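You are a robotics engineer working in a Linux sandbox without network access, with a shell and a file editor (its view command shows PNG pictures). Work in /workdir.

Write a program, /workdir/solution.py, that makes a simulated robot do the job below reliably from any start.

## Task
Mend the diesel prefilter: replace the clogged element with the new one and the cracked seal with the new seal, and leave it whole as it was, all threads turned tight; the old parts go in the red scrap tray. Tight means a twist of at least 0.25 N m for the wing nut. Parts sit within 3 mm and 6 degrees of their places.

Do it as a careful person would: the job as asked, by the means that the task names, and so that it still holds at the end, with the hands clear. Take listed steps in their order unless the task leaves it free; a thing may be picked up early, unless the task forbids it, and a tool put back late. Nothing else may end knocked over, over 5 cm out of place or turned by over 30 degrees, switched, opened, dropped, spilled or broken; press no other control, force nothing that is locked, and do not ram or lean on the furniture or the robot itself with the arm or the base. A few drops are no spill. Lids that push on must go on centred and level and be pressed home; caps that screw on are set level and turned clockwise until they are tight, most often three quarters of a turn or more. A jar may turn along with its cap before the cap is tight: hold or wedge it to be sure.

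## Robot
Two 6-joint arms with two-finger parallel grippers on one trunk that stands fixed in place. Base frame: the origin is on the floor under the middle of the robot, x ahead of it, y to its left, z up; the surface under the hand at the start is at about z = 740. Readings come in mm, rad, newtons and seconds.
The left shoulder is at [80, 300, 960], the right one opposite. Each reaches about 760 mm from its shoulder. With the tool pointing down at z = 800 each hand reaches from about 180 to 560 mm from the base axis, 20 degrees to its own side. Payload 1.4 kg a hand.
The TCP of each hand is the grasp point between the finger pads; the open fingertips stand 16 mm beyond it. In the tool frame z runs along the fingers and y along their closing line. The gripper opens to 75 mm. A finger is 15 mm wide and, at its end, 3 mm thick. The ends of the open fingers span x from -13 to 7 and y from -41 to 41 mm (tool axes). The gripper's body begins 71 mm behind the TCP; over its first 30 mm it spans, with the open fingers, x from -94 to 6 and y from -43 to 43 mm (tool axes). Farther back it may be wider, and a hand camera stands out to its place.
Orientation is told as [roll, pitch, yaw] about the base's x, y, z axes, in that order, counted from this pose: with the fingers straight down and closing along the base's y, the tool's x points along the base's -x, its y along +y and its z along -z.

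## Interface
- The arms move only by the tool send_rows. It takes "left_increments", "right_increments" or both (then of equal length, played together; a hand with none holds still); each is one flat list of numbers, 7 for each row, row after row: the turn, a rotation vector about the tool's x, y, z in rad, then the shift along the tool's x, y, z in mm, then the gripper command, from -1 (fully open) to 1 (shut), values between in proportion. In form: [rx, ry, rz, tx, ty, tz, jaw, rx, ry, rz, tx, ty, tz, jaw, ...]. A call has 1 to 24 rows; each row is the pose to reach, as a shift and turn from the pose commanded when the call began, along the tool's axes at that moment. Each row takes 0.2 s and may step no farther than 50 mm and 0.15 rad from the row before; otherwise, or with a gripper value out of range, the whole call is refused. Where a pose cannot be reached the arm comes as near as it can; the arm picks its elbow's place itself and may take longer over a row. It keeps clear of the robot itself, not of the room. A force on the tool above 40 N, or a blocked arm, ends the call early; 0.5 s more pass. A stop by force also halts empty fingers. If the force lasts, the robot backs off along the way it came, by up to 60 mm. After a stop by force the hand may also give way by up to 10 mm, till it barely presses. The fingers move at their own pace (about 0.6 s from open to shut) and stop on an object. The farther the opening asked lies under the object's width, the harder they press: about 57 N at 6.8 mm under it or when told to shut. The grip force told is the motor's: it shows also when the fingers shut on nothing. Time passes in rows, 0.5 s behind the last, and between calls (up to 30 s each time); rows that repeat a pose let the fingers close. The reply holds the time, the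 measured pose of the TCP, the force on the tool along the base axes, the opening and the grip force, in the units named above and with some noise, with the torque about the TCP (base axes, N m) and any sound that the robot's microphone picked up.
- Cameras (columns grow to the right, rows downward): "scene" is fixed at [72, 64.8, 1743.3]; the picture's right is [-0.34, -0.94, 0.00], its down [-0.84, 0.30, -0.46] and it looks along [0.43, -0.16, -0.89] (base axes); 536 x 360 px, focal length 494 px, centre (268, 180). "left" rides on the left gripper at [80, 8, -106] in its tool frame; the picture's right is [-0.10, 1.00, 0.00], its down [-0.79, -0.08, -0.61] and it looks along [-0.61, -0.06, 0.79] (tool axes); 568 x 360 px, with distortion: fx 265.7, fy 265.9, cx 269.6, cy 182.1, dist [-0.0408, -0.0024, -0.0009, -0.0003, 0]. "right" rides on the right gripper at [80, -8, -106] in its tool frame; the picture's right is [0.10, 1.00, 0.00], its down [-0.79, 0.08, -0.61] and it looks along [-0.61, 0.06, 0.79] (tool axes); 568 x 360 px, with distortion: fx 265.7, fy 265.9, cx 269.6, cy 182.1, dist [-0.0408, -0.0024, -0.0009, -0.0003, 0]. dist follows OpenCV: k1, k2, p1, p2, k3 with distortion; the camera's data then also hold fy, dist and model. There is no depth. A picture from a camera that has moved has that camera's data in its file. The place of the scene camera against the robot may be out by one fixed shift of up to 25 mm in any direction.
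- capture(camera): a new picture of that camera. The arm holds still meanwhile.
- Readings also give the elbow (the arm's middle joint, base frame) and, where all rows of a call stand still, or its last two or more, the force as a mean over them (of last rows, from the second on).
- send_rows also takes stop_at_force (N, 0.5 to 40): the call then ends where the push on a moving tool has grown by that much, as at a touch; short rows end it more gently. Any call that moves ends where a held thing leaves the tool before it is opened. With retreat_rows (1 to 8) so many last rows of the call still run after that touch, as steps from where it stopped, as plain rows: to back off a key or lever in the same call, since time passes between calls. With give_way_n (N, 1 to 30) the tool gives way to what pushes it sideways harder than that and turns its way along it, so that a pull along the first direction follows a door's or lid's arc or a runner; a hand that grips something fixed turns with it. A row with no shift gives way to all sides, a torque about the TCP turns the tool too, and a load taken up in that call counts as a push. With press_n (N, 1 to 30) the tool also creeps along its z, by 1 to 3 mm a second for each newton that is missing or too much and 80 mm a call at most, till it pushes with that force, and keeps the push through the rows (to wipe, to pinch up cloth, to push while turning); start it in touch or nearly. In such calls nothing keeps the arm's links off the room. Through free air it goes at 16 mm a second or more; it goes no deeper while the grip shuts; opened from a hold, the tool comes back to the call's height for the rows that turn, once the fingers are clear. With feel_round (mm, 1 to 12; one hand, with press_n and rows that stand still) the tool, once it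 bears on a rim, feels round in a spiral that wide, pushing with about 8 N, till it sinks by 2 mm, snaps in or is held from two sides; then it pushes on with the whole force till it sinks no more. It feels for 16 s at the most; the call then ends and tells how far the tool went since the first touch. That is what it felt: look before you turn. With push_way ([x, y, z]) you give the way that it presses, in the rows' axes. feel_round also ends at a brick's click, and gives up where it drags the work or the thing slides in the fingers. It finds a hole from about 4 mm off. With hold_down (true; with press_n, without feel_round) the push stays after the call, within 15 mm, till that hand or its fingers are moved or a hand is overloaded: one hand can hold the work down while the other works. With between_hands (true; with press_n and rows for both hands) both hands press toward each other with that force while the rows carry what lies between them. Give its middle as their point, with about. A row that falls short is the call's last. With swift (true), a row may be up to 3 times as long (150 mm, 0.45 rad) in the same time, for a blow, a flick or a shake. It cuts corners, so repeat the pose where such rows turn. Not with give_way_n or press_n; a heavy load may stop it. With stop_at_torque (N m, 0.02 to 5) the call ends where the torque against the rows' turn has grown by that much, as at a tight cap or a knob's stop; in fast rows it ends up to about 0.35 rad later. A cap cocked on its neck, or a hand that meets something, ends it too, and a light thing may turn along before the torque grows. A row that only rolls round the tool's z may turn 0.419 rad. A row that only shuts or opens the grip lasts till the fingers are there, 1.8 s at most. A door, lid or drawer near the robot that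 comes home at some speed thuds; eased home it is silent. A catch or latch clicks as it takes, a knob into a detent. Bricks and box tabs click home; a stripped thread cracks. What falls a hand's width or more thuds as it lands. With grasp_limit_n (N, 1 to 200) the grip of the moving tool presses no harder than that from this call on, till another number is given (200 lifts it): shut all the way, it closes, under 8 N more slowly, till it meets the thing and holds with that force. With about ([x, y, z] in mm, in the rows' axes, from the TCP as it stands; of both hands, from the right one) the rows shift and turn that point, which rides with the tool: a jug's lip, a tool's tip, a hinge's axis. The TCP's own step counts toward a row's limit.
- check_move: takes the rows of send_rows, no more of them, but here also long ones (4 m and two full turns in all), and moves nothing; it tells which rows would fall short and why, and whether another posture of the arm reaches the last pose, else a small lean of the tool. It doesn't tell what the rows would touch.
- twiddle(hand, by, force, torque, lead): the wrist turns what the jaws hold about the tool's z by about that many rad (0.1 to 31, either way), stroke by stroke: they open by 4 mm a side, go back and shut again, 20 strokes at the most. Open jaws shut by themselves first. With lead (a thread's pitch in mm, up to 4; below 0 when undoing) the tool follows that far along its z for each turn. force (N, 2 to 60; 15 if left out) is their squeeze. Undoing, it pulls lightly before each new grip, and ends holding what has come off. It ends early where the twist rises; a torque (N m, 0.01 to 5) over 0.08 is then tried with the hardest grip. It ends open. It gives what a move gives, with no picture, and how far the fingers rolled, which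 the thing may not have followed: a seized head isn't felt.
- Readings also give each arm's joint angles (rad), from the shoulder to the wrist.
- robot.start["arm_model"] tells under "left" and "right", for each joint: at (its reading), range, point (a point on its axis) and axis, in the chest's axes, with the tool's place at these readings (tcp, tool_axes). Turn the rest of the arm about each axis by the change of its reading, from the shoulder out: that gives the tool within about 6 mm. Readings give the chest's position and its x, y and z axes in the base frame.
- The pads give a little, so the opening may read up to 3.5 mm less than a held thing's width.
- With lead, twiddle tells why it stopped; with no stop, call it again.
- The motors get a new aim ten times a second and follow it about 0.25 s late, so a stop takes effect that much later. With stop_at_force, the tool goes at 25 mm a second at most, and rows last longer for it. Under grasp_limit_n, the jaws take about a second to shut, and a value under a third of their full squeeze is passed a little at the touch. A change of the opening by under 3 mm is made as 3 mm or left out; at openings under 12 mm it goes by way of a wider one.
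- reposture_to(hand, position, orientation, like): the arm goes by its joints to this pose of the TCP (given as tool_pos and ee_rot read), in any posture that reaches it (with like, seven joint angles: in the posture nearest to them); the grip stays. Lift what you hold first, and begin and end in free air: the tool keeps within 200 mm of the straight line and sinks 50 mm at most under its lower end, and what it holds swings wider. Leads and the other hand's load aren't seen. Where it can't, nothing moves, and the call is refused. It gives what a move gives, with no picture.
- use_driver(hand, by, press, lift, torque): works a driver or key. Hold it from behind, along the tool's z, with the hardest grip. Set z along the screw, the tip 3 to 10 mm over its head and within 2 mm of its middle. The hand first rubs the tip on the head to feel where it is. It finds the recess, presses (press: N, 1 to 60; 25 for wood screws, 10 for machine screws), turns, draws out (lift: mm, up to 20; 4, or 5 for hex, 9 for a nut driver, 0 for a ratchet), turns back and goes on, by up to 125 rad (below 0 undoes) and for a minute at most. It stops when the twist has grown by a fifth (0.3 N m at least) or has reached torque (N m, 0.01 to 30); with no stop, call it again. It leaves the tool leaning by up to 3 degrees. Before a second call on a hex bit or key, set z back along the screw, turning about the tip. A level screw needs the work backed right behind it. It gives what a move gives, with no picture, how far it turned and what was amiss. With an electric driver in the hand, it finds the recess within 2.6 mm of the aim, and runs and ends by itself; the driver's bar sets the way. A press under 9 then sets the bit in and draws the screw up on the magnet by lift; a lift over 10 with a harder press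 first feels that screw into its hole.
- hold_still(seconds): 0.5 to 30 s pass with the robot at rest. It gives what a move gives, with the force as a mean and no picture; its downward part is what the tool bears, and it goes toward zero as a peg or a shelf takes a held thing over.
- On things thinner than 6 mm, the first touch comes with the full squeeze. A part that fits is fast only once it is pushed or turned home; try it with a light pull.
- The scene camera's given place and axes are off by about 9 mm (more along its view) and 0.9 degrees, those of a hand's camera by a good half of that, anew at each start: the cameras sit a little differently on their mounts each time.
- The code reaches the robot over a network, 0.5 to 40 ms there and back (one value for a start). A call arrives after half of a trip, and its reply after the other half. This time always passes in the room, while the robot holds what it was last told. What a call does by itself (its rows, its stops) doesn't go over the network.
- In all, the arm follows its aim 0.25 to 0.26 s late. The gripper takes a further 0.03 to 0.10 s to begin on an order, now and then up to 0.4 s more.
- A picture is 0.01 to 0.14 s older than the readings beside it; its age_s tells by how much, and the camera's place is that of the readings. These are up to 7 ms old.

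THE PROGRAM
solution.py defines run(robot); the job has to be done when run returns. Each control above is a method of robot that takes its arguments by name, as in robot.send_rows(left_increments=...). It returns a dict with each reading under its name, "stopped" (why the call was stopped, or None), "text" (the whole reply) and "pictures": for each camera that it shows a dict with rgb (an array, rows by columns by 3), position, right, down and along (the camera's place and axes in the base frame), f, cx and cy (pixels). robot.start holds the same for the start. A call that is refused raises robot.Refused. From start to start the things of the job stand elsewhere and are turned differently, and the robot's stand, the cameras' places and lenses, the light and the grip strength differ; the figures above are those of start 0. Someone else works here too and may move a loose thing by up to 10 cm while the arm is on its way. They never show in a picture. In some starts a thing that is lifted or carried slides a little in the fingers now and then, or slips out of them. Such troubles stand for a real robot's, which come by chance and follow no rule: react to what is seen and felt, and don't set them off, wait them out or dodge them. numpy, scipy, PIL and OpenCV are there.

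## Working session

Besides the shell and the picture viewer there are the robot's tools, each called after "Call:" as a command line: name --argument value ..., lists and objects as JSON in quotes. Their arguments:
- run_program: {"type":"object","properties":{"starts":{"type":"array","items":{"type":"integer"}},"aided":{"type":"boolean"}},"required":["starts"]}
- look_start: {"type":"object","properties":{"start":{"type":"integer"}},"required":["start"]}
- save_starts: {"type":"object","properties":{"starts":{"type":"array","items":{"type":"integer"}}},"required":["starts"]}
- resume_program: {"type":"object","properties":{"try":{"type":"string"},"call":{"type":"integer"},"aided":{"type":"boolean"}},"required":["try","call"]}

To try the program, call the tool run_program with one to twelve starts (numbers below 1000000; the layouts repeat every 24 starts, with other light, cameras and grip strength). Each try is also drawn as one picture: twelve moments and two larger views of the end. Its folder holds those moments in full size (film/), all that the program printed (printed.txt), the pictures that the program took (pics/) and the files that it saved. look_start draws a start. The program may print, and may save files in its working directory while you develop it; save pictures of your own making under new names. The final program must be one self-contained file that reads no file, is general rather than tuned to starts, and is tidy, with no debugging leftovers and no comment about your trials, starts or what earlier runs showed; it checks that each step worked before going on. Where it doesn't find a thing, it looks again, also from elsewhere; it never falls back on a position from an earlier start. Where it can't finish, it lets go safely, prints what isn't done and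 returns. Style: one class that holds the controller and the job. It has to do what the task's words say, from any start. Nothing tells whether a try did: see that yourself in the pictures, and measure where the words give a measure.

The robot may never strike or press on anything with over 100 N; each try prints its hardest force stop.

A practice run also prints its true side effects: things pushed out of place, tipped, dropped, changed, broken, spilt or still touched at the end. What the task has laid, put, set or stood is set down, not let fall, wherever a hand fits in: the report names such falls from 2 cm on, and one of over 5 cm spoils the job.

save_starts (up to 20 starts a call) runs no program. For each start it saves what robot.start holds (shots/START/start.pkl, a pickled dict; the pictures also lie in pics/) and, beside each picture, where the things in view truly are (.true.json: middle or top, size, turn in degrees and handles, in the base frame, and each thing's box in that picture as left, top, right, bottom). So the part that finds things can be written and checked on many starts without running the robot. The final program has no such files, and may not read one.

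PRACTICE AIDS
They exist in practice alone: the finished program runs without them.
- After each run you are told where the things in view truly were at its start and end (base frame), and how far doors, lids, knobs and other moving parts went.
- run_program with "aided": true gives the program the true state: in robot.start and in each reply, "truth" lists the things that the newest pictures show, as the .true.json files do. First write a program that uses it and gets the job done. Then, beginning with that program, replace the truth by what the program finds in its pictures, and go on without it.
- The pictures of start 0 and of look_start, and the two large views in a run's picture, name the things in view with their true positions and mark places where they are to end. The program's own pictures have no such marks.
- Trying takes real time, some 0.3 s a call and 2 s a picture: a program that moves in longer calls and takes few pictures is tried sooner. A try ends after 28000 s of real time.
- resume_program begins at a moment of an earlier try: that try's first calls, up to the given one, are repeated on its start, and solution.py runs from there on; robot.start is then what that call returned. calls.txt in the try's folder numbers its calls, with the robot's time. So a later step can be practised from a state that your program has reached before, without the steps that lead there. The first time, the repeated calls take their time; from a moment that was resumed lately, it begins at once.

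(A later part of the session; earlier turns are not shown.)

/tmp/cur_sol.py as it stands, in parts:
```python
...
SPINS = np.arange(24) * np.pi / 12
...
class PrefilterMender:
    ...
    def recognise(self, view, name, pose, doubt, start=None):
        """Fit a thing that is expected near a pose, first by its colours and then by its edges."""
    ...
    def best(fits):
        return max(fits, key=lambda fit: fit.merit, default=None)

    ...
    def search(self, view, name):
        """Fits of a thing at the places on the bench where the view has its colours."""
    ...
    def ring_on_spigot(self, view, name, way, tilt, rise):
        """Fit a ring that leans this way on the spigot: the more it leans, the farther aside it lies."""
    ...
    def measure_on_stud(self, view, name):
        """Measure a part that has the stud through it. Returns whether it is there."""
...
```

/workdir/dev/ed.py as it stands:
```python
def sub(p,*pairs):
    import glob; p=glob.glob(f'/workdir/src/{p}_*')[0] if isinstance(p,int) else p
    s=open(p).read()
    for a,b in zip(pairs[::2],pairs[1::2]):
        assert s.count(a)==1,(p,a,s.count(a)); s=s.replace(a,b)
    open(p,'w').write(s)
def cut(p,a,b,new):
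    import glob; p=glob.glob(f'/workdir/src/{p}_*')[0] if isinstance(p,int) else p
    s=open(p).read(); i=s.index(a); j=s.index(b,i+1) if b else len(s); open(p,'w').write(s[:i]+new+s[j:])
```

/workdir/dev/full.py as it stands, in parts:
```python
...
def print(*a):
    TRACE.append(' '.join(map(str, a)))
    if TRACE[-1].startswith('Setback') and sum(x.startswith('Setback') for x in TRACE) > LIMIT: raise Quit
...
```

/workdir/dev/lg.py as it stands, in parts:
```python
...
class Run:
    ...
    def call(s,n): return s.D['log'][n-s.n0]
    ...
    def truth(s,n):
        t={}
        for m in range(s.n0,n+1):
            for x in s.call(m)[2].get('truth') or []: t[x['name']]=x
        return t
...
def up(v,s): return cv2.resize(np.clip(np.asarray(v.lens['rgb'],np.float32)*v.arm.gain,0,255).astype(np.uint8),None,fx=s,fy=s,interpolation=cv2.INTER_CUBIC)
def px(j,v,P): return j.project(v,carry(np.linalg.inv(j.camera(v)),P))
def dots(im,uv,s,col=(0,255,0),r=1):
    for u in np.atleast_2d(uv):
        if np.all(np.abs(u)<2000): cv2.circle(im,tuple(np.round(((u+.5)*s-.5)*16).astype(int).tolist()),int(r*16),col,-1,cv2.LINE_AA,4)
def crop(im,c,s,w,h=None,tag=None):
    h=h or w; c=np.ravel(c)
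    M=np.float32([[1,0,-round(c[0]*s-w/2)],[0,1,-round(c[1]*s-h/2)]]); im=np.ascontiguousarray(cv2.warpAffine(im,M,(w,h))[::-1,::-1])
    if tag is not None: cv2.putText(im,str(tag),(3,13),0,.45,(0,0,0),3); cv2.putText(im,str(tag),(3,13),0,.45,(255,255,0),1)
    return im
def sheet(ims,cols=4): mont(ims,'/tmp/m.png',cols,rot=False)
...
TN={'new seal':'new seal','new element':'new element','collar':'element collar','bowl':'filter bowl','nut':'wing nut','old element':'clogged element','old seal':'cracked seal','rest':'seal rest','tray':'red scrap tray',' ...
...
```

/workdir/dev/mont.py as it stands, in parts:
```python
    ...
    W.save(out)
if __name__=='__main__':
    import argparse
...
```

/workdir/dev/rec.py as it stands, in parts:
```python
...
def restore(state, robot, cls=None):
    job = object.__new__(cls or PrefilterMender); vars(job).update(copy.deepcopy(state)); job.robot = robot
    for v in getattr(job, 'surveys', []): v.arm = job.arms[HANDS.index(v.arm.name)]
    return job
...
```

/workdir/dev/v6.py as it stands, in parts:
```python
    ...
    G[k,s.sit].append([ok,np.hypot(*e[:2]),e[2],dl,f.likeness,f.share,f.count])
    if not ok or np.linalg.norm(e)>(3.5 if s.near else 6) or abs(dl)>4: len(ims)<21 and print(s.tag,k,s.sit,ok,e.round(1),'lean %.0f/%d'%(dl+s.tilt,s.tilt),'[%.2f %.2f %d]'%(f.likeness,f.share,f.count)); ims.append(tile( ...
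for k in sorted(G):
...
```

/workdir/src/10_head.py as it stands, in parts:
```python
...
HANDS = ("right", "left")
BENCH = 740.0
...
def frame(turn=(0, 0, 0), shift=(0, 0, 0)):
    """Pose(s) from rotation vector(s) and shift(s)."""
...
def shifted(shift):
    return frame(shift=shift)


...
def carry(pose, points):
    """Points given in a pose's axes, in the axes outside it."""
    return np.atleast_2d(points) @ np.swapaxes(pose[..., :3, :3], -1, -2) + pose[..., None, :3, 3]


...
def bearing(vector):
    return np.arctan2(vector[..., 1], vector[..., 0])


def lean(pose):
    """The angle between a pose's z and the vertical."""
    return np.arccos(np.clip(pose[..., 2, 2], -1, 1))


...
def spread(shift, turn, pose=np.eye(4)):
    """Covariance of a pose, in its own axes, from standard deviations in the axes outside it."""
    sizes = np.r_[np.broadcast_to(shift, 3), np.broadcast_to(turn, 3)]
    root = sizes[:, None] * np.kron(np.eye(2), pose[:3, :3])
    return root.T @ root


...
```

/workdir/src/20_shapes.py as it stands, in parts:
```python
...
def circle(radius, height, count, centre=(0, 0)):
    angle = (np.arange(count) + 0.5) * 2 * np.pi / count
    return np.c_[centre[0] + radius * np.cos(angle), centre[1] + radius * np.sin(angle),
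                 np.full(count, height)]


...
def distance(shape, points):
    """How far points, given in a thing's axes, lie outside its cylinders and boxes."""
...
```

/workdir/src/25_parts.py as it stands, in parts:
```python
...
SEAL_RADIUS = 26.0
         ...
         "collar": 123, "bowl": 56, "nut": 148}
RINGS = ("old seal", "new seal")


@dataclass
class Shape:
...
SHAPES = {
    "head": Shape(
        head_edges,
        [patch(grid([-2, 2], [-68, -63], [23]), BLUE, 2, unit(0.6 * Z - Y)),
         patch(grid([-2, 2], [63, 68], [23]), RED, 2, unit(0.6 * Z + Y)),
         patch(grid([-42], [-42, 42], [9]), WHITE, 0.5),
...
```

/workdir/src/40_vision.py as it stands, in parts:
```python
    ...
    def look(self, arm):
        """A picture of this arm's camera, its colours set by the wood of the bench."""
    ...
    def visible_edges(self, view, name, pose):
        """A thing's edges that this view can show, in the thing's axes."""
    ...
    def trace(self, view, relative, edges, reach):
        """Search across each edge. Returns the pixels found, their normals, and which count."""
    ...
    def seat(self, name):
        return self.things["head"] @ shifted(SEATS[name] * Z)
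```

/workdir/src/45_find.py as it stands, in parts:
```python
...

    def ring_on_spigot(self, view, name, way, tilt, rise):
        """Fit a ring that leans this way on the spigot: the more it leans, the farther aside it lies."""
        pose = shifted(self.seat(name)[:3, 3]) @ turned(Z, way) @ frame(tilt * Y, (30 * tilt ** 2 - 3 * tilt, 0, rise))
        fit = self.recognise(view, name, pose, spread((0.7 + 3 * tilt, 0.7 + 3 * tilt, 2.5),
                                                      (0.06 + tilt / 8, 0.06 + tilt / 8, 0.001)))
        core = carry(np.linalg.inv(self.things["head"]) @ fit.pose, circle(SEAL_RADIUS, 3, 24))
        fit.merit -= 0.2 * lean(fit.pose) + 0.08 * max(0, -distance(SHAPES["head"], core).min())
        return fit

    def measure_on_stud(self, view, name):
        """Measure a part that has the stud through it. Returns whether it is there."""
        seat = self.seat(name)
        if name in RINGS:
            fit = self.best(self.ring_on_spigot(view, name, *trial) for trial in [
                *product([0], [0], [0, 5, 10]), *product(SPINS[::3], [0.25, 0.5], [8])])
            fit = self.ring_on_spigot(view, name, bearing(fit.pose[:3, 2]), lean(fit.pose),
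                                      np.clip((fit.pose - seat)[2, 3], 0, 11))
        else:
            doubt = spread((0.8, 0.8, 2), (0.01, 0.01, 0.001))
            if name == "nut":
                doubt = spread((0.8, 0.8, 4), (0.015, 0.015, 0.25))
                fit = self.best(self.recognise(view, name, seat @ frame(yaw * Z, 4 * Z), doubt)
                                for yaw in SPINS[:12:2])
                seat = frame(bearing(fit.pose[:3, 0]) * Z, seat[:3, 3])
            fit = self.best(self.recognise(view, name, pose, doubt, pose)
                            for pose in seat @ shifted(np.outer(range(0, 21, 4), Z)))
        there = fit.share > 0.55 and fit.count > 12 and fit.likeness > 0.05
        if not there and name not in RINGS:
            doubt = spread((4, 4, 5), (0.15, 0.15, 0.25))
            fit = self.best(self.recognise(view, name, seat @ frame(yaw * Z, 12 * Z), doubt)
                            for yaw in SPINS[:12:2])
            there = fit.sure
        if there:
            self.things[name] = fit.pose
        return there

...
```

Call:
run_program --starts '[216,192,241,242,243,244,245,246,247,248]' --aided true

```text
start 216: the program ran to its end; ended at 477 s after 284 calls; force stops 0; side effects: none; picture: runs/079_start216/film.png
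truly, at the start (base frame, mm): new seal middle [472.0, -271.0, 755.0], turned -96.0 degrees; new element middle [381.0, -235.0, 770.0], turned 101.0 degrees; element collar middle [500.0, -150.0, 872.0], turned -90.0 degrees; filter bowl middle [500.0, -150.0, 842.0], turned -90.0 degrees; wing nut middle [500.0, -150.0, 899.0], turned -90.0 degrees; clogged element middle [500.0, -150.0, 833.0], turned -90.0 degrees; cracked seal middle [500.0, -150.0, 793.0], turned -90.0 degrees; scrap top [500.0, 120.0, 744.0], turned -90.0 degrees; seal rest middle [472.0, -271.0, 746.0], turned -96.0 degrees; red scrap tray middle [500.0, 120.0, 755.0], turned -90.0 degrees; leaflet middle [735.0, -116.0, 873.0], turned -79.0 degrees
truly, at the end (base frame, mm): new seal middle [472.0, -271.0, 755.0], turned -96.0 degrees; new element middle [381.0, -235.0, 770.0], turned 101.0 degrees; element collar middle [426.0, -344.0, 749.0], turned -92.0 degrees; filter bowl middle [313.0, -2.0, 786.0], turned 89.0 degrees; wing nut middle [342.0, -135.0, 752.0], turned 0.0 degrees; cracked seal middle [490.0, -151.0, 799.0], turned -89.0 degrees; scrap top [500.0, 120.0, 744.0], turned -90.0 degrees; red scrap tray middle [500.0, 120.0, 755.0], turned -90.0 degrees; seal rest middle [472.0, -271.0, 746.0], turned -96.0 degrees; leaflet middle [735.0, -116.0, 873.0], turned -79.0 degrees
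0:4/5 | 17:6/6 | 39:4/6
t=477 Traceback (most recent call last):
  File "solution.py", line 2265, in

start 192: the program ran to its end; ended at 491 s after 296 calls; force stops 0; side effects: none; picture: runs/079_start192/film.png
truly, at the start (base frame, mm): new seal middle [472.0, -271.0, 755.0], turned -96.0 degrees; new element middle [381.0, -235.0, 770.0], turned 101.0 degrees; element collar middle [500.0, -150.0, 872.0], turned -90.0 degrees; filter bowl middle [500.0, -150.0, 842.0], turned -90.0 degrees; wing nut middle [500.0, -150.0, 899.0], turned -90.0 degrees; clogged element middle [500.0, -150.0, 833.0], turned -90.0 degrees; cracked seal middle [500.0, -150.0, 793.0], turned -90.0 degrees; scrap top [500.0, 120.0, 744.0], turned -90.0 degrees; seal rest middle [472.0, -271.0, 746.0], turned -96.0 degrees; red scrap tray middle [500.0, 120.0, 755.0], turned -90.0 degrees; leaflet middle [735.0, -116.0, 873.0], turned -79.0 degrees
truly, at the end (base frame, mm): new seal middle [472.0, -271.0, 755.0], turned -96.0 degrees; new element middle [381.0, -235.0, 770.0], turned 101.0 degrees; element collar middle [437.0, -352.0, 749.0], turned -93.0 degrees; filter bowl middle [311.0, -6.0, 786.0], turned 88.0 degrees; wing nut middle [336.0, -143.0, 752.0], turned -1.0 degrees; cracked seal middle [510.0, -143.0, 800.0], turned -85.0 degrees; red scrap tray middle [500.0, 120.0, 755.0], turned -90.0 degrees; seal rest middle [472.0, -271.0, 746.0], turned -96.0 degrees; leaflet middle [735.0, -116.0, 873.0], turned -79.0 degrees
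0:2/3 | 1:6/6 | 33:6/6
t=491 Traceback (most recent call last):
  File "solution.py", line 2265, in

start 241: the program ran to its end; ended at 901 s after 501 calls; force stops 0; side effects: none; picture: runs/079_start241/film.png
truly, at the start (base frame, mm): new seal middle [419.0, -300.0, 755.0], turned -125.0 degrees; new element middle [442.0, -158.0, 770.0], turned 75.0 degrees; filter bowl middle [400.0, -50.0, 842.0], turned -90.0 degrees; wing nut middle [400.0, -50.0, 899.0], turned -90.0 degrees; clogged element middle [400.0, -50.0, 833.0], turned -90.0 degrees; cracked seal middle [400.0, -50.0, 793.0], turned -90.0 degrees; scrap top [400.0, 220.0, 744.0], turned -90.0 degrees; seal rest middle [419.0, -300.0, 746.0], turned -125.0 degrees; red scrap tray middle [400.0, 220.0, 755.0], turned -90.0 degrees; leaflet middle [666.0, -55.0, 873.0], turned -91.0 degrees
truly, at the end (base frame, mm): new seal middle [419.0, -300.0, 755.0], turned -125.0 degrees; new element middle [442.0, -158.0, 770.0], turned 75.0 degrees; element collar middle [268.0, 93.0, 749.0], turned -49.0 degrees; filter bowl middle [298.0, -254.0, 768.0], turned -4.0 degrees; wing nut middle [353.0, -228.0, 752.0], turned -138.0 degrees; red scrap tray middle [400.0, 220.0, 755.0], turned -90.0 degrees; leaflet middle [666.0, -55.0, 873.0], turned -91.0 degrees; seal rest middle [419.0, -300.0, 746.0], turned -125.0 degrees
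0:4/6 | 0:6/6 | 39:5/6 | 3:5/5 | 39:4/5 | True
t=901 Setback: the bowl has slipped out of the fingers | Setback: a move was stopped: stopped in row 9 (right hand): the held t

start 242: the program ran to its end; ended at 761 s after 459 calls; force stops 0; side effects: none; picture: runs/079_start242/film.png
truly, at the start (base frame, mm): new seal middle [486.0, -179.0, 755.0], turned -99.0 degrees; new element middle [475.0, 150.0, 770.0], turned -39.0 degrees; element collar middle [450.0, 50.0, 872.0], turned -90.0 degrees; filter bowl middle [450.0, 50.0, 842.0], turned -90.0 degrees; wing nut middle [450.0, 50.0, 899.0], turned -90.0 degrees; clogged element middle [450.0, 50.0, 833.0], turned -90.0 degrees; cracked seal middle [450.0, 50.0, 793.0], turned -90.0 degrees; scrap top [450.0, 320.0, 744.0], turned -90.0 degrees; red scrap tray middle [450.0, 320.0, 755.0], turned -90.0 degrees; seal rest middle [486.0, -179.0, 746.0], turned -99.0 degrees; leaflet middle [675.0, 84.0, 873.0], turned -102.0 degrees
truly, at the end (base frame, mm): new seal middle [486.0, -179.0, 755.0], turned -99.0 degrees; new element middle [475.0, 150.0, 770.0], turned -39.0 degrees; element collar middle [282.0, 119.0, 749.0], turned -119.0 degrees; filter bowl middle [284.0, -89.0, 786.0], turned 106.0 degrees; wing nut middle [299.0, 46.0, 752.0], turned -135.0 degrees; clogged element middle [452.0, 369.0, 774.0], turned 167.0 degrees; cracked seal middle [449.0, 298.0, 747.0], turned 167.0 degrees; scrap top [450.0, 320.0, 744.0], turned -90.0 degrees; leaflet middle [675.0, 84.0, 873.0], turned -102.0 degrees; red scrap tray middle [450.0, 320.0, 755.0], turned -90.0 degrees; seal rest middle [486.0, -179.0, 746.0], turned -99.0 degrees
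0:6/6 | 5:6/6 | 38:4/4 | 22:4/6 | 39:4/4 | True
t=761

start 243: the program ran to its end; ended at 495 s after 291 calls; force stops 0; side effects: none; picture: runs/079_start243/film.png
truly, at the start (base frame, mm): new seal middle [270.0, -262.0, 755.0], turned -112.0 degrees; new element middle [286.0, -176.0, 770.0], turned 70.0 degrees; element collar middle [400.0, -100.0, 872.0], turned -90.0 degrees; filter bowl middle [400.0, -100.0, 842.0], turned -90.0 degrees; wing nut middle [400.0, -100.0, 899.0], turned -90.0 degrees; clogged element middle [400.0, -100.0, 833.0], turned -90.0 degrees; cracked seal middle [400.0, -100.0, 793.0], turned -90.0 degrees; scrap top [400.0, 170.0, 744.0], turned -90.0 degrees; red scrap tray middle [400.0, 170.0, 755.0], turned -90.0 degrees; seal rest middle [270.0, -262.0, 746.0], turned -112.0 degrees; leaflet middle [652.0, -167.0, 873.0], turned -74.0 degrees
truly, at the end (base frame, mm): new seal middle [270.0, -262.0, 755.0], turned -112.0 degrees; new element middle [286.0, -176.0, 770.0], turned 70.0 degrees; filter bowl middle [484.0, -375.0, 786.0], turned -115.0 degrees; wing nut middle [386.0, -281.0, 752.0], turned -144.0 degrees; clogged element middle [381.0, 124.0, 774.0], turned -70.0 degrees; cracked seal middle [409.0, -95.0, 799.0], turned -82.0 degrees; scrap top [400.0, 170.0, 744.0], turned -90.0 degrees; red scrap tray middle [400.0, 170.0, 755.0], turned -90.0 degrees; leaflet middle [652.0, -167.0, 873.0], turned -74.0 degrees; seal rest middle [270.0, -262.0, 746.0], turned -112.0 degrees
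0:6/6 | 2:6/6 | 39:5/5
t=496 Traceback (most recent call last):
  File "solution.py", line 2265, in

start 244: the program ran to its end; ended at 765 s after 423 calls; force stops 0; side effects: none; picture: runs/079_start244/film.png
truly, at the start (base frame, mm): new seal middle [246.0, -221.0, 755.0], turned -63.0 degrees; new element middle [356.0, -201.0, 770.0], turned -28.0 degrees; element collar middle [400.0, -100.0, 872.0], turned -90.0 degrees; filter bowl middle [400.0, -100.0, 842.0], turned -90.0 degrees; wing nut middle [400.0, -100.0, 899.0], turned -90.0 degrees; clogged element middle [400.0, -100.0, 833.0], turned -90.0 degrees; cracked seal middle [400.0, -100.0, 793.0], turned -90.0 degrees; scrap top [400.0, 170.0, 744.0], turned -90.0 degrees; red scrap tray middle [400.0, 170.0, 755.0], turned -90.0 degrees; seal rest middle [246.0, -221.0, 746.0], turned -63.0 degrees; leaflet middle [689.0, 24.0, 873.0], turned -98.0 degrees
truly, at the end (base frame, mm): new seal middle [246.0, -221.0, 755.0], turned -63.0 degrees; new element middle [356.0, -201.0, 770.0], turned -28.0 degrees; element collar middle [259.0, 48.0, 749.0], turned -46.0 degrees; filter bowl middle [315.0, -371.0, 786.0], turned 14.0 degrees; wing nut middle [421.0, -284.0, 752.0], turned -91.0 degrees; clogged element middle [402.0, 122.0, 774.0], turned 149.0 degrees; cracked seal middle [398.0, 218.0, 747.0], turned -64.0 degrees; scrap top [400.0, 170.0, 744.0], turned -90.0 degrees; red scrap tray middle [400.0, 170.0, 755.0], turned -90.0 degrees; seal rest middle [246.0, -221.0, 746.0], turned -63.0 degrees; leaflet middle [689.0, 24.0, 873.0], turned -98.0 degrees
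0:6/6 | 3:6/6 | 40:5/6 | 6:6/6 | 38:6/6 | True
t=765

start 245: the program ran to its end; ended at 499 s after 287 calls; force stops 0; side effects: none; picture: runs/079_start245/film.png
truly, at the start (base frame, mm): new seal middle [394.0, -293.0, 755.0], turned -56.0 degrees; new element middle [473.0, -279.0, 770.0], turned -89.0 degrees; element collar middle [450.0, -150.0, 872.0], turned -90.0 degrees; filter bowl middle [450.0, -150.0, 842.0], turned -90.0 degrees; wing nut middle [450.0, -150.0, 899.0], turned -90.0 degrees; clogged element middle [450.0, -150.0, 833.0], turned -90.0 degrees; cracked seal middle [450.0, -150.0, 793.0], turned -90.0 degrees; scrap top [450.0, 120.0, 744.0], turned -90.0 degrees; seal rest middle [394.0, -293.0, 746.0], turned -56.0 degrees; red scrap tray middle [450.0, 120.0, 755.0], turned -90.0 degrees; leaflet middle [647.0, -279.0, 873.0], turned -82.0 degrees
truly, at the end (base frame, mm): new seal middle [394.0, -293.0, 755.0], turned -56.0 degrees; new element middle [473.0, -279.0, 770.0], turned -89.0 degrees; element collar middle [300.0, -24.0, 749.0], turned -28.0 degrees; filter bowl middle [444.0, -441.0, 786.0], turned 16.0 degrees; wing nut middle [300.0, -133.0, 752.0], turned 17.0 degrees; clogged element middle [453.0, 70.0, 774.0], turned -73.0 degrees; cracked seal middle [460.0, -151.0, 799.0], turned -91.0 degrees; scrap top [450.0, 120.0, 744.0], turned -90.0 degrees; red scrap tray middle [450.0, 120.0, 755.0], turned -90.0 degrees; seal rest middle [394.0, -293.0, 746.0], turned -56.0 degrees; leaflet middle [647.0, -279.0, 873.0], turned -82.0 degrees
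0:5/5 | 5:5/5 | 39:4/5
t=498 Traceback (most recent call last):
  File "solution.py", line 2265, in

start 246: the program ran to its end; ended at 731 s after 417 calls; force stops 0; side effects: none; picture: runs/079_start246/film.png
truly, at the start (base frame, mm): new seal middle [303.0, -242.0, 755.0], turned -121.0 degrees; new element middle [426.0, -324.0, 770.0], turned 15.0 degrees; element collar middle [400.0, -150.0, 872.0], turned -90.0 degrees; filter bowl middle [400.0, -150.0, 842.0], turned -90.0 degrees; wing nut middle [400.0, -150.0, 899.0], turned -90.0 degrees; clogged element middle [400.0, -150.0, 833.0], turned -90.0 degrees; cracked seal middle [400.0, -150.0, 793.0], turned -90.0 degrees; scrap top [400.0, 120.0, 744.0], turned -90.0 degrees; seal rest middle [303.0, -242.0, 746.0], turned -121.0 degrees; red scrap tray middle [400.0, 120.0, 755.0], turned -90.0 degrees; leaflet middle [677.0, -70.0, 873.0], turned -93.0 degrees
truly, at the end (base frame, mm): new seal middle [303.0, -242.0, 755.0], turned -121.0 degrees; new element middle [426.0, -324.0, 770.0], turned 15.0 degrees; element collar middle [430.0, -446.0, 749.0], turned 29.0 degrees; filter bowl middle [296.0, -398.0, 786.0], turned -92.0 degrees; clogged element middle [403.0, 70.0, 774.0], turned 149.0 degrees; cracked seal middle [403.0, 140.0, 747.0], turned -30.0 degrees; scrap top [400.0, 120.0, 744.0], turned -90.0 degrees; seal rest middle [303.0, -242.0, 746.0], turned -121.0 degrees; red scrap tray middle [400.0, 120.0, 755.0], turned -90.0 degrees; leaflet middle [677.0, -70.0, 873.0], turned -93.0 degrees
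0:4/4 | 8:6/6 | 37:4/6 | 9:6/6 | 39:5/6 | True
t=731

start 247: the program ran to its end; ended at 894 s after 529 calls; force stops 0; side effects: none; picture: runs/079_start247/film.png
truly, at the start (base frame, mm): new seal middle [263.0, -232.0, 755.0], turned -75.0 degrees; new element middle [537.0, -311.0, 770.0], turned 70.0 degrees; element collar middle [450.0, -150.0, 872.0], turned -90.0 degrees; filter bowl middle [450.0, -150.0, 842.0], turned -90.0 degrees; wing nut middle [450.0, -150.0, 899.0], turned -90.0 degrees; clogged element middle [450.0, -150.0, 833.0], turned -90.0 degrees; cracked seal middle [450.0, -150.0, 793.0], turned -90.0 degrees; scrap top [450.0, 120.0, 744.0], turned -90.0 degrees; seal rest middle [263.0, -232.0, 746.0], turned -75.0 degrees; red scrap tray middle [450.0, 120.0, 755.0], turned -90.0 degrees; leaflet middle [721.0, -115.0, 873.0], turned -91.0 degrees
truly, at the end (base frame, mm): new seal middle [263.0, -232.0, 755.0], turned -75.0 degrees; new element middle [537.0, -311.0, 770.0], turned 70.0 degrees; element collar middle [300.0, -26.0, 749.0], turned -29.0 degrees; filter bowl middle [392.0, -357.0, 786.0], turned 30.0 degrees; wing nut middle [302.0, -133.0, 752.0], turned 15.0 degrees; clogged element middle [434.0, 75.0, 774.0], turned -60.0 degrees; cracked seal middle [472.0, 146.0, 747.0], turned -71.0 degrees; scrap top [450.0, 120.0, 744.0], turned -90.0 degrees; red scrap tray middle [450.0, 120.0, 755.0], turned -90.0 degrees; seal rest middle [263.0, -232.0, 746.0], turned -75.0 degrees; leaflet middle [721.0, -115.0, 873.0], turned -91.0 degrees
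0:5/6 | 4:6/6 | 39:4/4 | 39:4/4 | 39:3/3 | True
t=894 Setback: the old seal has slipped out of the fingers

start 248: the program ran to its end; ended at 793 s after 477 calls; force stops 0; side effects: none; picture: runs/079_start248/film.png
truly, at the start (base frame, mm): new seal middle [288.0, -197.0, 755.0], turned -93.0 degrees; new element middle [544.0, -343.0, 770.0], turned -120.0 degrees; element collar middle [450.0, -50.0, 872.0], turned -90.0 degrees; filter bowl middle [450.0, -50.0, 842.0], turned -90.0 degrees; wing nut middle [450.0, -50.0, 899.0], turned -90.0 degrees; clogged element middle [450.0, -50.0, 833.0], turned -90.0 degrees; cracked seal middle [450.0, -50.0, 793.0], turned -90.0 degrees; scrap top [450.0, 220.0, 744.0], turned -90.0 degrees; red scrap tray middle [450.0, 220.0, 755.0], turned -90.0 degrees; seal rest middle [288.0, -197.0, 746.0], turned -93.0 degrees; leaflet middle [744.0, 29.0, 873.0], turned -100.0 degrees
truly, at the end (base frame, mm): new seal middle [288.0, -197.0, 755.0], turned -93.0 degrees; new element middle [544.0, -343.0, 770.0], turned -120.0 degrees; element collar middle [279.0, 33.0, 749.0], turned -48.0 degrees; filter bowl middle [443.0, -251.0, 786.0], turned -139.0 degrees; wing nut middle [290.0, -45.0, 752.0], turned -3.0 degrees; clogged element middle [457.0, 267.0, 774.0], turned -5.0 degrees; cracked seal middle [466.0, 182.0, 747.0], turned 75.0 degrees; scrap top [450.0, 220.0, 744.0], turned -90.0 degrees; red scrap tray middle [450.0, 220.0, 755.0], turned -90.0 degrees; leaflet middle [744.0, 29.0, 873.0], turned -100.0 degrees; seal rest middle [288.0, -197.0, 746.0], turned -93.0 degrees
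0:5/5 | 4:6/6 | 39:3/4 | 13:6/6 | 33:6/6 | True
t=793
```

```bash
cd /workdir && for r in 216 192 243 245; do tail -2 runs/079_start$r/trace.txt | head -1| cut -c1-120; done; grep -n -B6 -A22 "bowl has slipped" runs/079_start241/trace.txt | cut -c1-190; grep -h "!!.*swing\|load nut" runs/079*/trace.txt | cut -c1-140
cat > dev/v7.py <<'EOF'
# old seal on the spigot: build a small dataset with true poses. v7.py PATTERN...
from lg import *
import re
out=[]
for run in sorted(sum([glob.glob(f'/workdir/runs/{p}') for p in sys.argv[2:]],[])):
    R=Run(run.split('/')[-1]); fc=np.r_[R.truth(R.n0+4)['filter bowl']['centre'][:2],BENCH]
    for l in open(run+'/trace.txt'):
        m=re.match(r'(\d+) \S+ onstud (\w+ seal)',l)
        if m:
            n=int(m[1]); name,k,o=R.call(n); t=R.truth(n).get(TN[m[2]]); fresh=any(x['name']==TN[m[2]] for x in o['truth'])
            st={k:v for k,v in R.D['states'][n].items() if k!='surveys'}|{'reading':{k:v for k,v in R.D['states'][n]['reading'].items() if k!='pictures'}}
            out.append(dict(tag=f'{run[-12:-9]}_{run[-3:]}/{n}',name=m[2],state=st,k=k,o=o,mid=np.r_[t['centre'][:2],sum(t['foot_top_z'])/2]-fc,tilt=t['tilt'],fresh=fresh))
    del R
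for i in range(0,len(out),50): pickle.dump(out[i:i+50],open(f'/workdir/data/{sys.argv[1]}{i//50}.pkl','wb'))
print(len(out))
EOF
mkdir -p data && cd dev && python v7.py ringA '079_*' && ls -la ../data
```

```text
<run_path>.Setback: the hand has no room round the old seal
<run_path>.Setback: the hand has no room round the old seal
<run_path>.Setback: the hand has no room round the old seal
<run_path>.Setback: the hand has no room round the old seal
22-118 t218 == STEP transfer bowl bench
23-121 t222 head right False shift 0.0
24-121 t222 onstud bowl True [0.89 0.90 74] at [  0.3  -0.6 102.4] lean 0 err [ 0.3 -0.6  0.4] tilt 0
25-121 t222 PICK bowl right grip 0 cost 4.5
26-129 t236 picked 54.2
27-131 t247 !! stopped in row 19 (right hand): the held thing left the tool; the commanded pose heard: thud @ bring_over/travel/follow_route
28:Setback: the bowl has slipped out of the fingers
29-134 t250 spot bowl False 
30-137 t254 spot bowl False 
31-140 t260 spot bowl False 
32-143 t268 head right False shift 0.0
33-143 t268 spot bowl False 
34-146 t274 spot bowl False 
35-149 t278 spot bowl False 
36-153 t287 spot bowl False 
37-156 t290 spot bowl False 
38-160 t296 spot bowl False 
39-163 t301 spot bowl True at [-104.4 -203.6   27.7] lean 90 err [-2.4  0.4  0.2] tilt 90
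40-166 t307 spot bowl True at [-102.7 -203.7   28. ] lean 89 err [-0.7  0.3  0.5] tilt 90
41-166 t307 measure bowl True [0.91 0.86 91] at [-102.8 -203.6   28.2] lean 89 err [-0.8  0.4  0.7] tilt 90
42-166 t307 == STEP transfer collar bench
43-169 t311 onstud collar True [0.45 0.90 60] at [  0.1   0.3 133.2] lean 0 err [0.1 0.3 0.7] tilt 0
44-169 t311 PICK collar right grip 0 cost 3.9
45-176 t322 picked 22.6
46-179 t328 load collar [0.43 0.85 57] change 0.4 0 open 22.6 at [-130.2  144.    56.1] lean 0 err [0.8 1.  0.6] tilt 0
47-182 t331 let go collar off [-0.1 -0.5  0.5] F [-0.8 -0.7  2.6]
48-189 t340 measure collar True [0.81 0.95 74] at [-130.   144.2    9.6] lean 0 err [2.  1.2 0.1] tilt 0
49-189 t340 == STEP transfer old element tray
50-192 t343 measure tray True [0.76 0.94 49] at [  0.  267.5  17.4] lean 0 err [ 0.  -2.5  2.4] tilt 0
117 t208 load nut [0.71 0.97 62] change 0.5 2 open 44.7 at [-161.4    9.2   56.5] lean 2 err [1.6 2.2 0.5] tilt 3 yawerr -1
107 t198 load nut [0.64 0.98 64] change 0.4 1 open 44.6 at [-157.8   13.7   56.5] lean 1 err [0.2 0.7 0.5] tilt 2 yawerr -1
109 t208 load nut [0.75 0.95 58] change 0.7 1 open 44.8 at [ -47.8 -175.    54.9] lean 1 err [0.2 1.  0.4] tilt 2 yawerr -1
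104 t202 load nut [0.75 0.98 63] change 0.5 3 open 44.6 at [-152.8   -1.9   55.8] lean 2 err [-1.8  0.1  1.8] tilt 3 yawerr -0
111 t208 load nut [0.70 0.97 62] change 0.5 2 open 44.5 at [ -17.1 -179.    56.2] lean 1 err [-1.1  1.   0.2] tilt 2 yawerr -1
107 t206 load nut [0.66 0.97 62] change 0.7 1 open 44.7 at [  17.4 -183.4   54.2] lean 1 err [-0.6 -0.4  0.7] tilt 3 yawerr -1
117 t213 load nut [0.70 0.89 57] change 0.5 2 open 44.6 at [-150.5   16.9   56. ] lean 2 err [-0.5 -0.1  0.5] tilt 3 yawerr -1
107 t201 load nut [0.66 0.95 61] change 0.8 1 open 44.9 at [-129.8  140.9   55.2] lean 1 err [0.2 1.9 0.7] tilt 2 yawerr -1
128 t226 load nut [0.65 0.98 62] change 0.6 2 open 44.6 at [-147.9   15.5   54.7] lean 2 err [-0.9 -0.5  1.7] tilt 2 yawerr 0
117 t208 load nut [0.71 0.98 62] change 0.6 1 open 44.8 at [-160.8    3.1   58.9] lean 2 err [0.2 0.1 1.4] tilt 3 yawerr 0
332
total 204672
drwxr-xr-x  2 agent agent     4096 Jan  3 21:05 .
drwxr-xr-x 17 agent agent     4096 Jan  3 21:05 ..
-rw-r--r--  1 agent agent 31569408 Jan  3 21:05 ringA0.pkl
-rw-r--r--  1 agent agent 31544424 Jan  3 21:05 ringA1.pkl
-rw-r--r--  1 agent agent 31587618 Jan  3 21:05 ringA2.pkl
-rw-r--r--  1 agent agent 31545784 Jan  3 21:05 ringA3.pkl
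-rw-r--r--  1 agent agent 31599663 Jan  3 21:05 ringA4.pkl
-rw-r--r--  1 agent agent 31543616 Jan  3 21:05 ringA5.pkl
-rw-r--r--  1 agent agent 20171780 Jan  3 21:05 ringA6.pkl
```

```bash
cd /workdir/dev && cat > v8.py <<'EOF'
# accuracy of measure_on_stud for rings on data/ring*.pkl: v8.py PART OF [show]
from lg import *
def data(part=0,of=1):
    i=0
    for f in sorted(glob.glob('/workdir/data/ring*.pkl')):
        for d in pickle.load(open(f,'rb')):
            i+=1
            if i%of==part:
                d=SimpleNamespace(**d); j=restore(d.state,SimpleNamespace(capture=lambda **k:d.o)); j.things.pop(d.name,0); d.j=j; d.v=j.look(j.arms[HANDS.index(d.k['camera'])])
                d.kind='empty' if np.hypot(*d.mid[:2])>30 else 'seated' if d.mid[2]<54.5 else 'askew' if d.tilt>23 else 'loose'
                yield d
def tile(d,P,tag):
    im=up(d.v,3); im=np.uint8(255*(im/255)**.6); dots(im,px(d.j,d.v,carry(P,d.j.visible_edges(d.v,d.name,P)[:,:3])),3)
    return crop(im,px(d.j,d.v,carry(d.j.seat(d.name),6*Z)),3,280,tag=tag)
if __name__=='__main__':
    import collections; G=collections.defaultdict(collections.Counter); ims=[]; t0=time.time()
    for d in data(int(sys.argv[1]),int(sys.argv[2])):
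        j=d.j; F=[]; rec=j.recognise; j.recognise=lambda *a,**kw:(F.append(rec(*a,**kw)),F[-1])[1]
        ok=j.measure_on_stud(d.v,d.name); f=min(F,key=lambda f:abs(f.pose-j.things[d.name]).max()) if ok else F[-1]; e=carry(np.linalg.inv(j.things['head'])@f.pose,3*Z)[0]-d.mid; l=np.degrees(lean(f.pose))
        r='none' if not ok else 'good' if np.linalg.norm(e)<3.6 and abs(l-d.tilt)<8 else 'WRONG'; G[d.kind][r]+=1
        if r=='WRONG' or r=='none' and d.kind!='empty':
            if r=='WRONG': print(d.tag,d.kind,r,e.round(1),'%.0f/%d'%(l,d.tilt),'[%.2f %.2f %d]'%(f.likeness,f.share,f.count))
            ims.append(tile(d,f.pose,f'{d.tag[4:]} {d.kind} {r}'))
    print({k:dict(v) for k,v in G.items()},'%.0f s'%(time.time()-t0))
    if len(sys.argv)>3: sheet(ims[:20],5)
EOF
./par 'python v8.py 0 2 show' 'python v8.py 1 2'
```

```text
079_192/293 askew WRONG [ 7.3 -2.8 -4.3] 48/33 [0.29 0.73 19]
079_216/208 seated WRONG [ 0.7 -0.4  3.1] 12/0 [0.33 0.77 20]
079_216/215 seated WRONG [ 0.1 -1.   2.3] 8/0 [0.39 0.65 22]
079_216/271 askew WRONG [-2.4 -2.7  0.2] 49/39 [0.73 0.60 37]
079_241/237 seated WRONG [ 0.2 -0.5  1.9] 11/0 [0.38 0.72 26]
079_241/243 seated WRONG [ 0.1 -0.7  4.5] 6/0 [0.39 0.74 25]
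079_241/297 askew WRONG [-1.5 -2.9 -1.6] 45/39 [0.68 0.62 32]
079_241/368 askew WRONG [-0.8 -4.4  0.6] 45/39 [0.66 0.65 35]
079_241/375 askew WRONG [-2.7  0.2 -3.5] 41/39 [0.52 0.58 30]
079_242/193 seated WRONG [0.7 1.  2.5] 13/0 [0.38 0.79 15]
079_242/301 loose WRONG [0.7 2.  2.1] 11/22 [0.70 0.70 45]
079_242/346 askew WRONG [-2.3 -0.6  3.1] 39/39 [0.32 0.56 23]
079_244/214 seated WRONG [-0.2 -0.7  3.6] 5/0 [0.35 0.65 17]
079_244/267 askew WRONG [-2.8  3.9 -0.4] 45/40 [0.47 0.61 30]
079_245/284 askew WRONG [-9.9  1.6  0.8] 1/39 [0.39 0.57 29]
079_246/267 askew WRONG [ 3.5 -2.4 -2. ] 23/37 [0.65 0.59 38]
079_246/325 askew WRONG [-3.7 -0.7  1.6] 43/39 [0.56 0.67 44]
079_246/331 askew WRONG [-2.6  2.2  2.8] 41/39 [0.76 0.65 51]
079_246/338 askew WRONG [10.1 -3.7 -0.3] 8/39 [0.73 0.58 22]
{'seated': {'good': 18, 'none': 6, 'WRONG': 6}, 'loose': {'good': 60, 'none': 1, 'WRONG': 1}, 'askew': {'good': 39, 'WRONG': 12, 'none': 3}, 'empty': {'none': 20}} 139 s
079_192/221 seated WRONG [ 0.7 -0.2  3.2] 8/0 [0.32 0.62 20]
079_216/268 askew WRONG [-3.2  0.5  2.9] 38/39 [0.75 0.59 47]
079_216/274 askew WRONG [ 6.  -1.2 -0.7] 16/39 [0.52 0.66 27]
079_216/281 askew WRONG [-3.9  1.8  1.8] 42/39 [0.51 0.59 42]
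079_241/233 seated WRONG [ 0.6 -0.2  3.3] 10/0 [0.34 0.76 22]
079_241/300 askew WRONG [-2.1  4.2 -0.2] 22/39 [0.68 0.61 44]
079_241/365 askew WRONG [8.9 4.5 1. ] 6/39 [0.56 0.63 29]
079_241/371 askew WRONG [-3.2  0.1  3.3] 42/39 [0.72 0.68 48]
079_241/378 askew WRONG [-4.2 -1.9  1.2] 49/39 [0.62 0.57 47]
079_242/304 loose WRONG [0.6 1.9 2.3] 12/22 [0.66 0.72 47]
079_244/277 askew WRONG [-1.6 -4.2 -1.4] 21/40 [0.42 0.65 45]
079_246/199 seated WRONG [0.  0.7 3.7] 7/0 [0.39 0.68 15]
079_246/263 askew WRONG [ 3.2 -1.9 -0.9] 23/37 [0.70 0.66 50]
079_246/270 askew WRONG [ 8.2 -5.   0.8] 1/37 [0.69 0.65 37]
079_246/335 askew WRONG [-1.8  2.2  2.3] 40/39 [0.63 0.64 47]
079_247/368 askew WRONG [ 3.4 -3.1  2. ] 33/39 [0.30 0.63 24]
079_248/286 askew WRONG [ 1.9 -9.9 -0. ] 2/39 [0.08 0.61 36]
079_248/299 askew WRONG [  0.8 -10.3   0.2] 4/39 [0.71 0.65 36]
{'seated': {'none': 7, 'good': 20, 'WRONG': 3}, 'loose': {'good': 61, 'WRONG': 1, 'none': 1}, 'askew': {'good': 30, 'WRONG': 14, 'none': 10}, 'empty': {'none': 19}} 142 s
```

View /tmp/m.png

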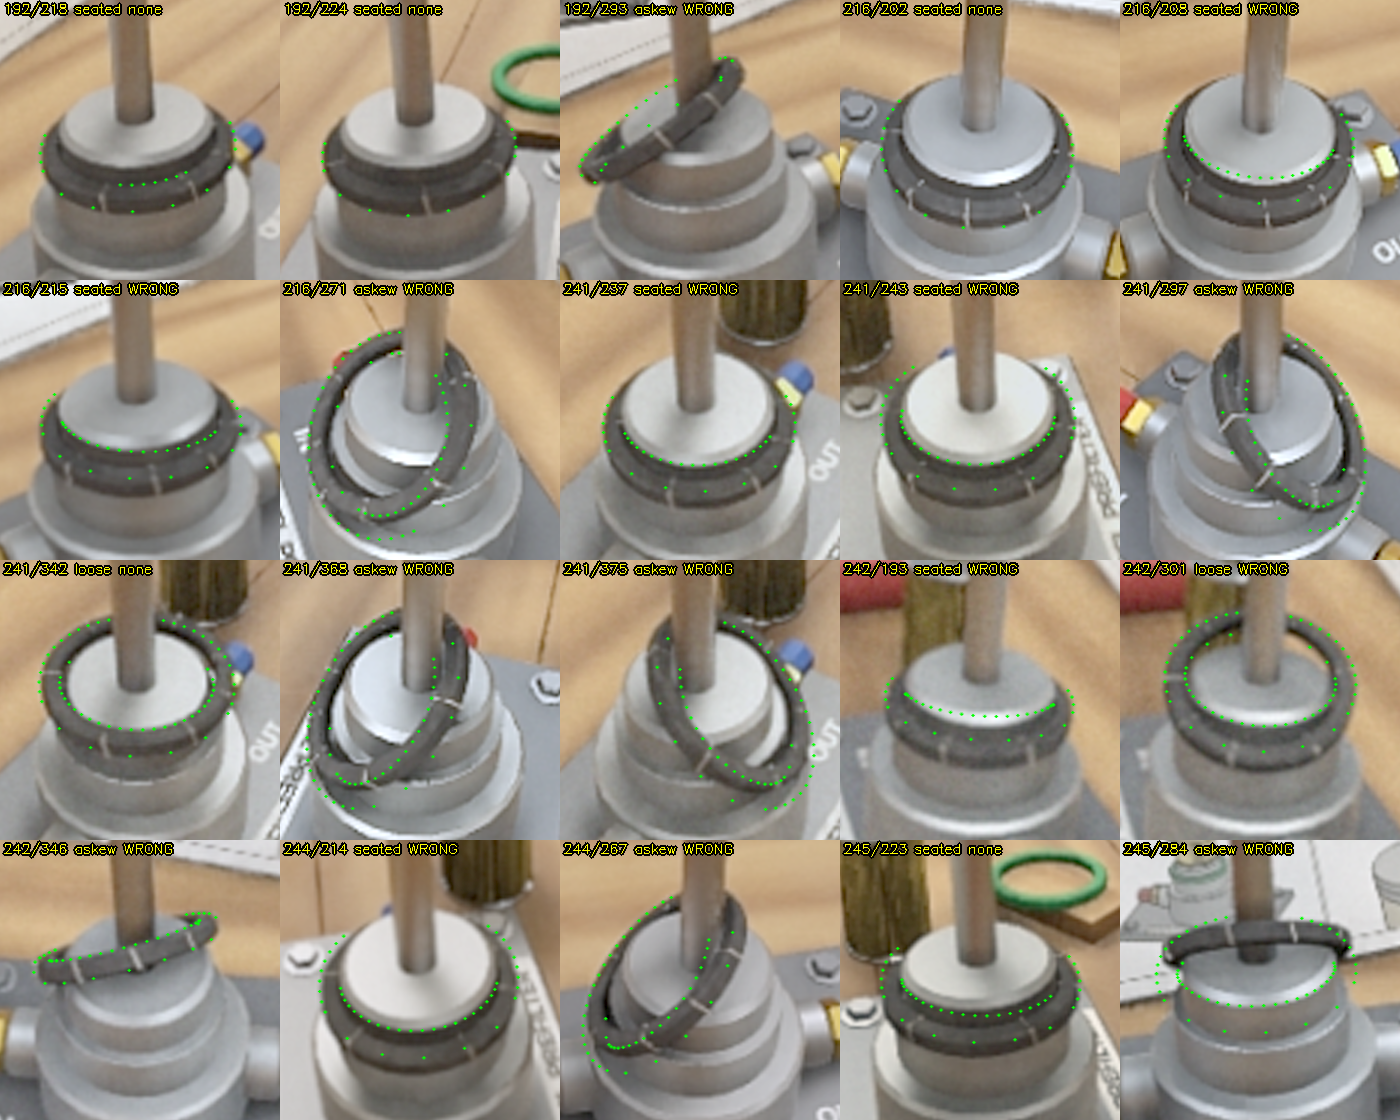

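```bash
cd /workdir && python - <<'EOF'
import re,glob,numpy as np,collections
G=collections.defaultdict(set)
for f in glob.glob('runs/0[5-7]*/trace.txt'):
    for l in open(f):
        m=re.search(r'onstud (\w+) seal True.* at \[(.*?)\] lean \d+ err \[(.*?)\] tilt (\d+)',l)
        if m:
            p=np.round(np.array(m[2].split(),float)-np.array(m[3].split(),float)); t=int(m[4])
            G[m[1],t//3*3].add((f,t,round(float(np.hypot(*p[:2])),1),p[2]))
for k in sorted(G):
    x=np.array([g[1:] for g in G[k]]); print(k,len(x),'off',np.percentile(x[:,1],[0,50,100]).round(1),'z',np.percentile(x[:,2],[0,50,100]))
EOF
```

```text
('new', 0) 119 off [0.  0.  1.4] z [53. 53. 64.]
('new', 3) 28 off [0. 1. 2.] z [62. 63. 64.]
('new', 6) 11 off [0.  1.  1.4] z [61. 62. 63.]
('new', 9) 5 off [0. 1. 1.] z [61. 62. 62.]
('new', 12) 1 off [2.2 2.2 2.2] z [62. 62. 62.]
('new', 15) 1 off [3. 3. 3.] z [62. 62. 62.]
('new', 18) 3 off [3.2 3.6 4. ] z [61. 62. 62.]
('new', 21) 2 off [3.2 3.2 3.2] z [62. 62. 62.]
('new', 27) 1 off [8.6 8.6 8.6] z [60. 60. 60.]
('new', 30) 2 off [ 8.1  9.9 11.7] z [60. 60. 60.]
('new', 33) 2 off [ 9.2 10.3 11.4] z [60. 60. 60.]
('new', 36) 1 off [10.4 10.4 10.4] z [59. 59. 59.]
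('new', 39) 6 off [10.  10.2 10.4] z [59. 59. 59.]
('new', 174) 1 off [1. 1. 1.] z [64. 64. 64.]
('new', 180) 1 off [0. 0. 0.] z [53. 53. 53.]
('old', 0) 120 off [0. 1. 2.] z [53. 63. 64.]
('old', 3) 102 off [0.  1.  2.8] z [60. 63. 64.]
('old', 6) 42 off [0.  1.  2.2] z [62. 62. 64.]
('old', 9) 9 off [1.  1.4 2.2] z [61. 62. 63.]
('old', 12) 8 off [1.  1.5 4.1] z [60. 62. 62.]
('old', 15) 8 off [1.  2.8 3.6] z [60. 62. 62.]
('old', 18) 6 off [2.  2.2 4.1] z [60. 61. 64.]
('old', 21) 3 off [2.2 3.2 5.8] z [61. 62. 62.]
('old', 24) 1 off [5.8 5.8 5.8] z [61. 61. 61.]
('old', 30) 6 off [ 8.1  8.1 12.7] z [60. 60. 60.]
('old', 33) 7 off [ 8.6  9.2 12.2] z [60. 60. 60.]
('old', 36) 23 off [ 8.6 10.  11. ] z [59. 59. 60.]
('old', 39) 54 off [ 9.4 10.2 10.8] z [58. 59. 60.]
```

```bash
cd /workdir && python - <<'EOF'
import sys; sys.path.insert(0,'/workdir/dev')
from ed import *
cut(45,'    def ring_on_spigot(self','        else:\n            doubt = spread((0.8, 0.8, 2)','''    def ring_on_spigot(self, view, name, way, tilt, rise):
        """Fit a ring that leans this way on the spigot: the more it leans, the farther aside it hangs."""
        tilt = min(tilt, HANGING[0][-1])
        aside, lowest, highest = (np.interp(tilt, HANGING[0], values) for values in HANGING[1:])
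        pose = (frame(way * Z, self.seat(name)[:3, 3] + (np.clip(rise, lowest, highest) + 3) * Z)
                @ frame(tilt * Y, aside * X) @ shifted(-3 * Z))
        doubt = spread((0.7 + tilt, 0.7 + 2 * tilt, 2.5 - 2.5 * tilt), (0.06 + tilt / 10, 0.07, 0.001))
        fit = self.recognise(view, name, pose, doubt)
        core = carry(np.linalg.inv(self.things["head"]) @ fit.pose, circle(SEAL_RADIUS, 3, 24))
        fit.merit -= 0.2 * min(lean(fit.pose), 0.3) + 0.08 * max(0, -distance(SHAPES["head"], core).min())
        return fit

    def measure_on_stud(self, view, name):
        """Measure a part that has the stud through it. Returns whether it is there."""
        seat = self.seat(name)
        if name in RINGS:
            fits = [self.ring_on_spigot(view, name, *trial) for trial in [
                *product([0], [0], [0, 5, 10]), *product(SPINS[::3], [0.3], [8]), *product(SPINS[::2], [0.66], [6])]]
            fit = self.best(self.ring_on_spigot(view, name, bearing(fit.pose[:3, 2]), lean(fit.pose),
                                                (fit.pose - seat)[2, 3])
                            for fit in sorted(fits, key=lambda fit: fit.merit)[-3:])
''')
sub(25,'''RINGS = ("old seal", "new seal")
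''','''RINGS = ("old seal", "new seal")
# A ring at rest on the spigot: its tilt, how far aside it hangs, and its least and greatest rise.
HANGING = np.transpose([(0, 0, 0, 11), (0.2, 1.2, 3, 10), (0.35, 3, 7, 9), (0.55, 8.5, 7, 7), (0.68, 10.2, 6, 6)])
''')
sub('/workdir/dev/v8.py',"            if r=='WRONG': print(d.tag","            print(d.tag","        if r=='WRONG' or","        if d.kind=='empty': E.append((f.likeness,f.share,f.count))\n        if r=='WRONG' or","ims=[]; t0","ims=[]; E=[]; t0","    if len(sys.argv)>3","    print('empty max',np.max(E,0))\n    if len(sys.argv)>3")
EOF
cd dev; ./par 'python v8.py 0 2 show' 'python v8.py 1 2'
```

```text
079_192/211 seated WRONG [0.5 0.7 3. ] 10/0 [0.41 0.76 19]
079_192/218 seated WRONG [ 0.9 -0.8  2.9] 11/0 [0.28 0.78 14]
079_216/202 seated WRONG [0.7 0.2 2.8] 9/0 [0.44 0.89 16]
079_216/215 seated WRONG [ 1.  -0.4  2.6] 13/0 [0.37 0.68 13]
079_241/237 seated WRONG [ 0.1 -0.6  2.5] 9/0 [0.38 0.66 23]
079_242/193 seated WRONG [0.3 0.9 2.6] 11/0 [0.40 0.77 17]
079_242/199 seated WRONG [ 0.9 -0.   2. ] 10/0 [0.38 0.75 21]
079_242/301 loose WRONG [0.6 1.9 2.1] 11/22 [0.70 0.71 45]
079_243/209 seated WRONG [ 0.7 -0.2  3. ] 10/0 [0.29 0.77 24]
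079_244/201 seated WRONG [-0.1  0.9  3.4] 10/0 [0.45 0.80 24]
079_245/217 seated WRONG [ 0.6 -0.8  2.3] 9/0 [0.28 0.69 25]
079_245/223 seated WRONG [-0.5 -0.7  2.4] 8/0 [0.21 0.63 22]
079_246/338 askew WRONG [ 9.6 -2.8 -0.7] 14/39 [0.69 0.70 21]
079_247/217 seated WRONG [0.3 0.8 2.7] 9/0 [0.44 0.82 32]
079_247/224 seated WRONG [ 0.3 -0.7  2.8] 9/0 [0.39 0.79 30]
079_247/230 seated none [-0.2  0.1  0.9] 1/0 [0.28 0.62 10]
079_247/290 askew none [-2.   2.7 -1.1] 44/39 [0.51 0.50 23]
079_247/297 askew WRONG [ 1.6 -0.3 -0.4] 50/39 [0.27 0.68 21]
079_247/358 askew none [0.2 0.6 0.3] 39/39 [0.34 0.54 25]
079_248/218 seated WRONG [ 0.6 -0.5  2.8] 8/0 [0.36 0.72 29]
079_248/224 seated WRONG [-0.  -0.7  2.5] 8/0 [0.37 0.81 29]
{'seated': {'WRONG': 15, 'good': 14, 'none': 1}, 'loose': {'good': 61, 'WRONG': 1}, 'askew': {'good': 50, 'WRONG': 2, 'none': 2}, 'empty': {'none': 20}} 182 s
empty max [ 0.01  0.52 31.  ]
079_216/212 seated WRONG [ 0.6 -0.4  3.1] 9/0 [0.26 0.75 15]
079_241/227 seated WRONG [0.5 0.6 3. ] 8/0 [0.37 0.82 31]
079_241/233 seated WRONG [ 0.9 -0.2  2.9] 10/0 [0.35 0.80 24]
079_242/209 seated WRONG [ 0.1 -0.9  2.3] 10/0 [0.38 0.78 21]
079_242/267 askew none [ 0.9 -0.5 -0.1] 38/38 [0.38 0.55 24]
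079_242/304 loose WRONG [0.4 1.5 2.6] 12/22 [0.68 0.72 46]
079_243/275 askew WRONG [-2.9  0.2  1.6] 29/39 [0.33 0.57 26]
079_244/198 seated WRONG [0.8 0.7 3.4] 11/0 [0.42 0.77 20]
079_244/211 seated WRONG [0.9 0.1 2.2] 10/0 [0.35 0.81 26]
079_245/257 loose none [-0.8 -0.1 -1. ] 14/5 [0.43 0.43 23]
079_245/274 askew none [0.3 0.3 0.1] 39/39 [0.32 0.50 20]
079_246/199 seated WRONG [0.5 0.9 2.8] 12/0 [0.41 0.80 16]
079_247/220 seated WRONG [ 0.6 -0.4  3. ] 11/0 [0.39 0.79 19]
079_247/322 askew none [0.1 0.6 0.3] 40/39 [0.28 0.50 20]
079_248/208 seated WRONG [0.8 0.7 3.2] 12/0 [0.40 0.82 18]
{'seated': {'good': 21, 'WRONG': 9}, 'loose': {'good': 61, 'WRONG': 1, 'none': 1}, 'askew': {'good': 50, 'none': 3, 'WRONG': 1}, 'empty': {'none': 19}} 189 s
empty max [ 0.03  0.49 28.  ]
```

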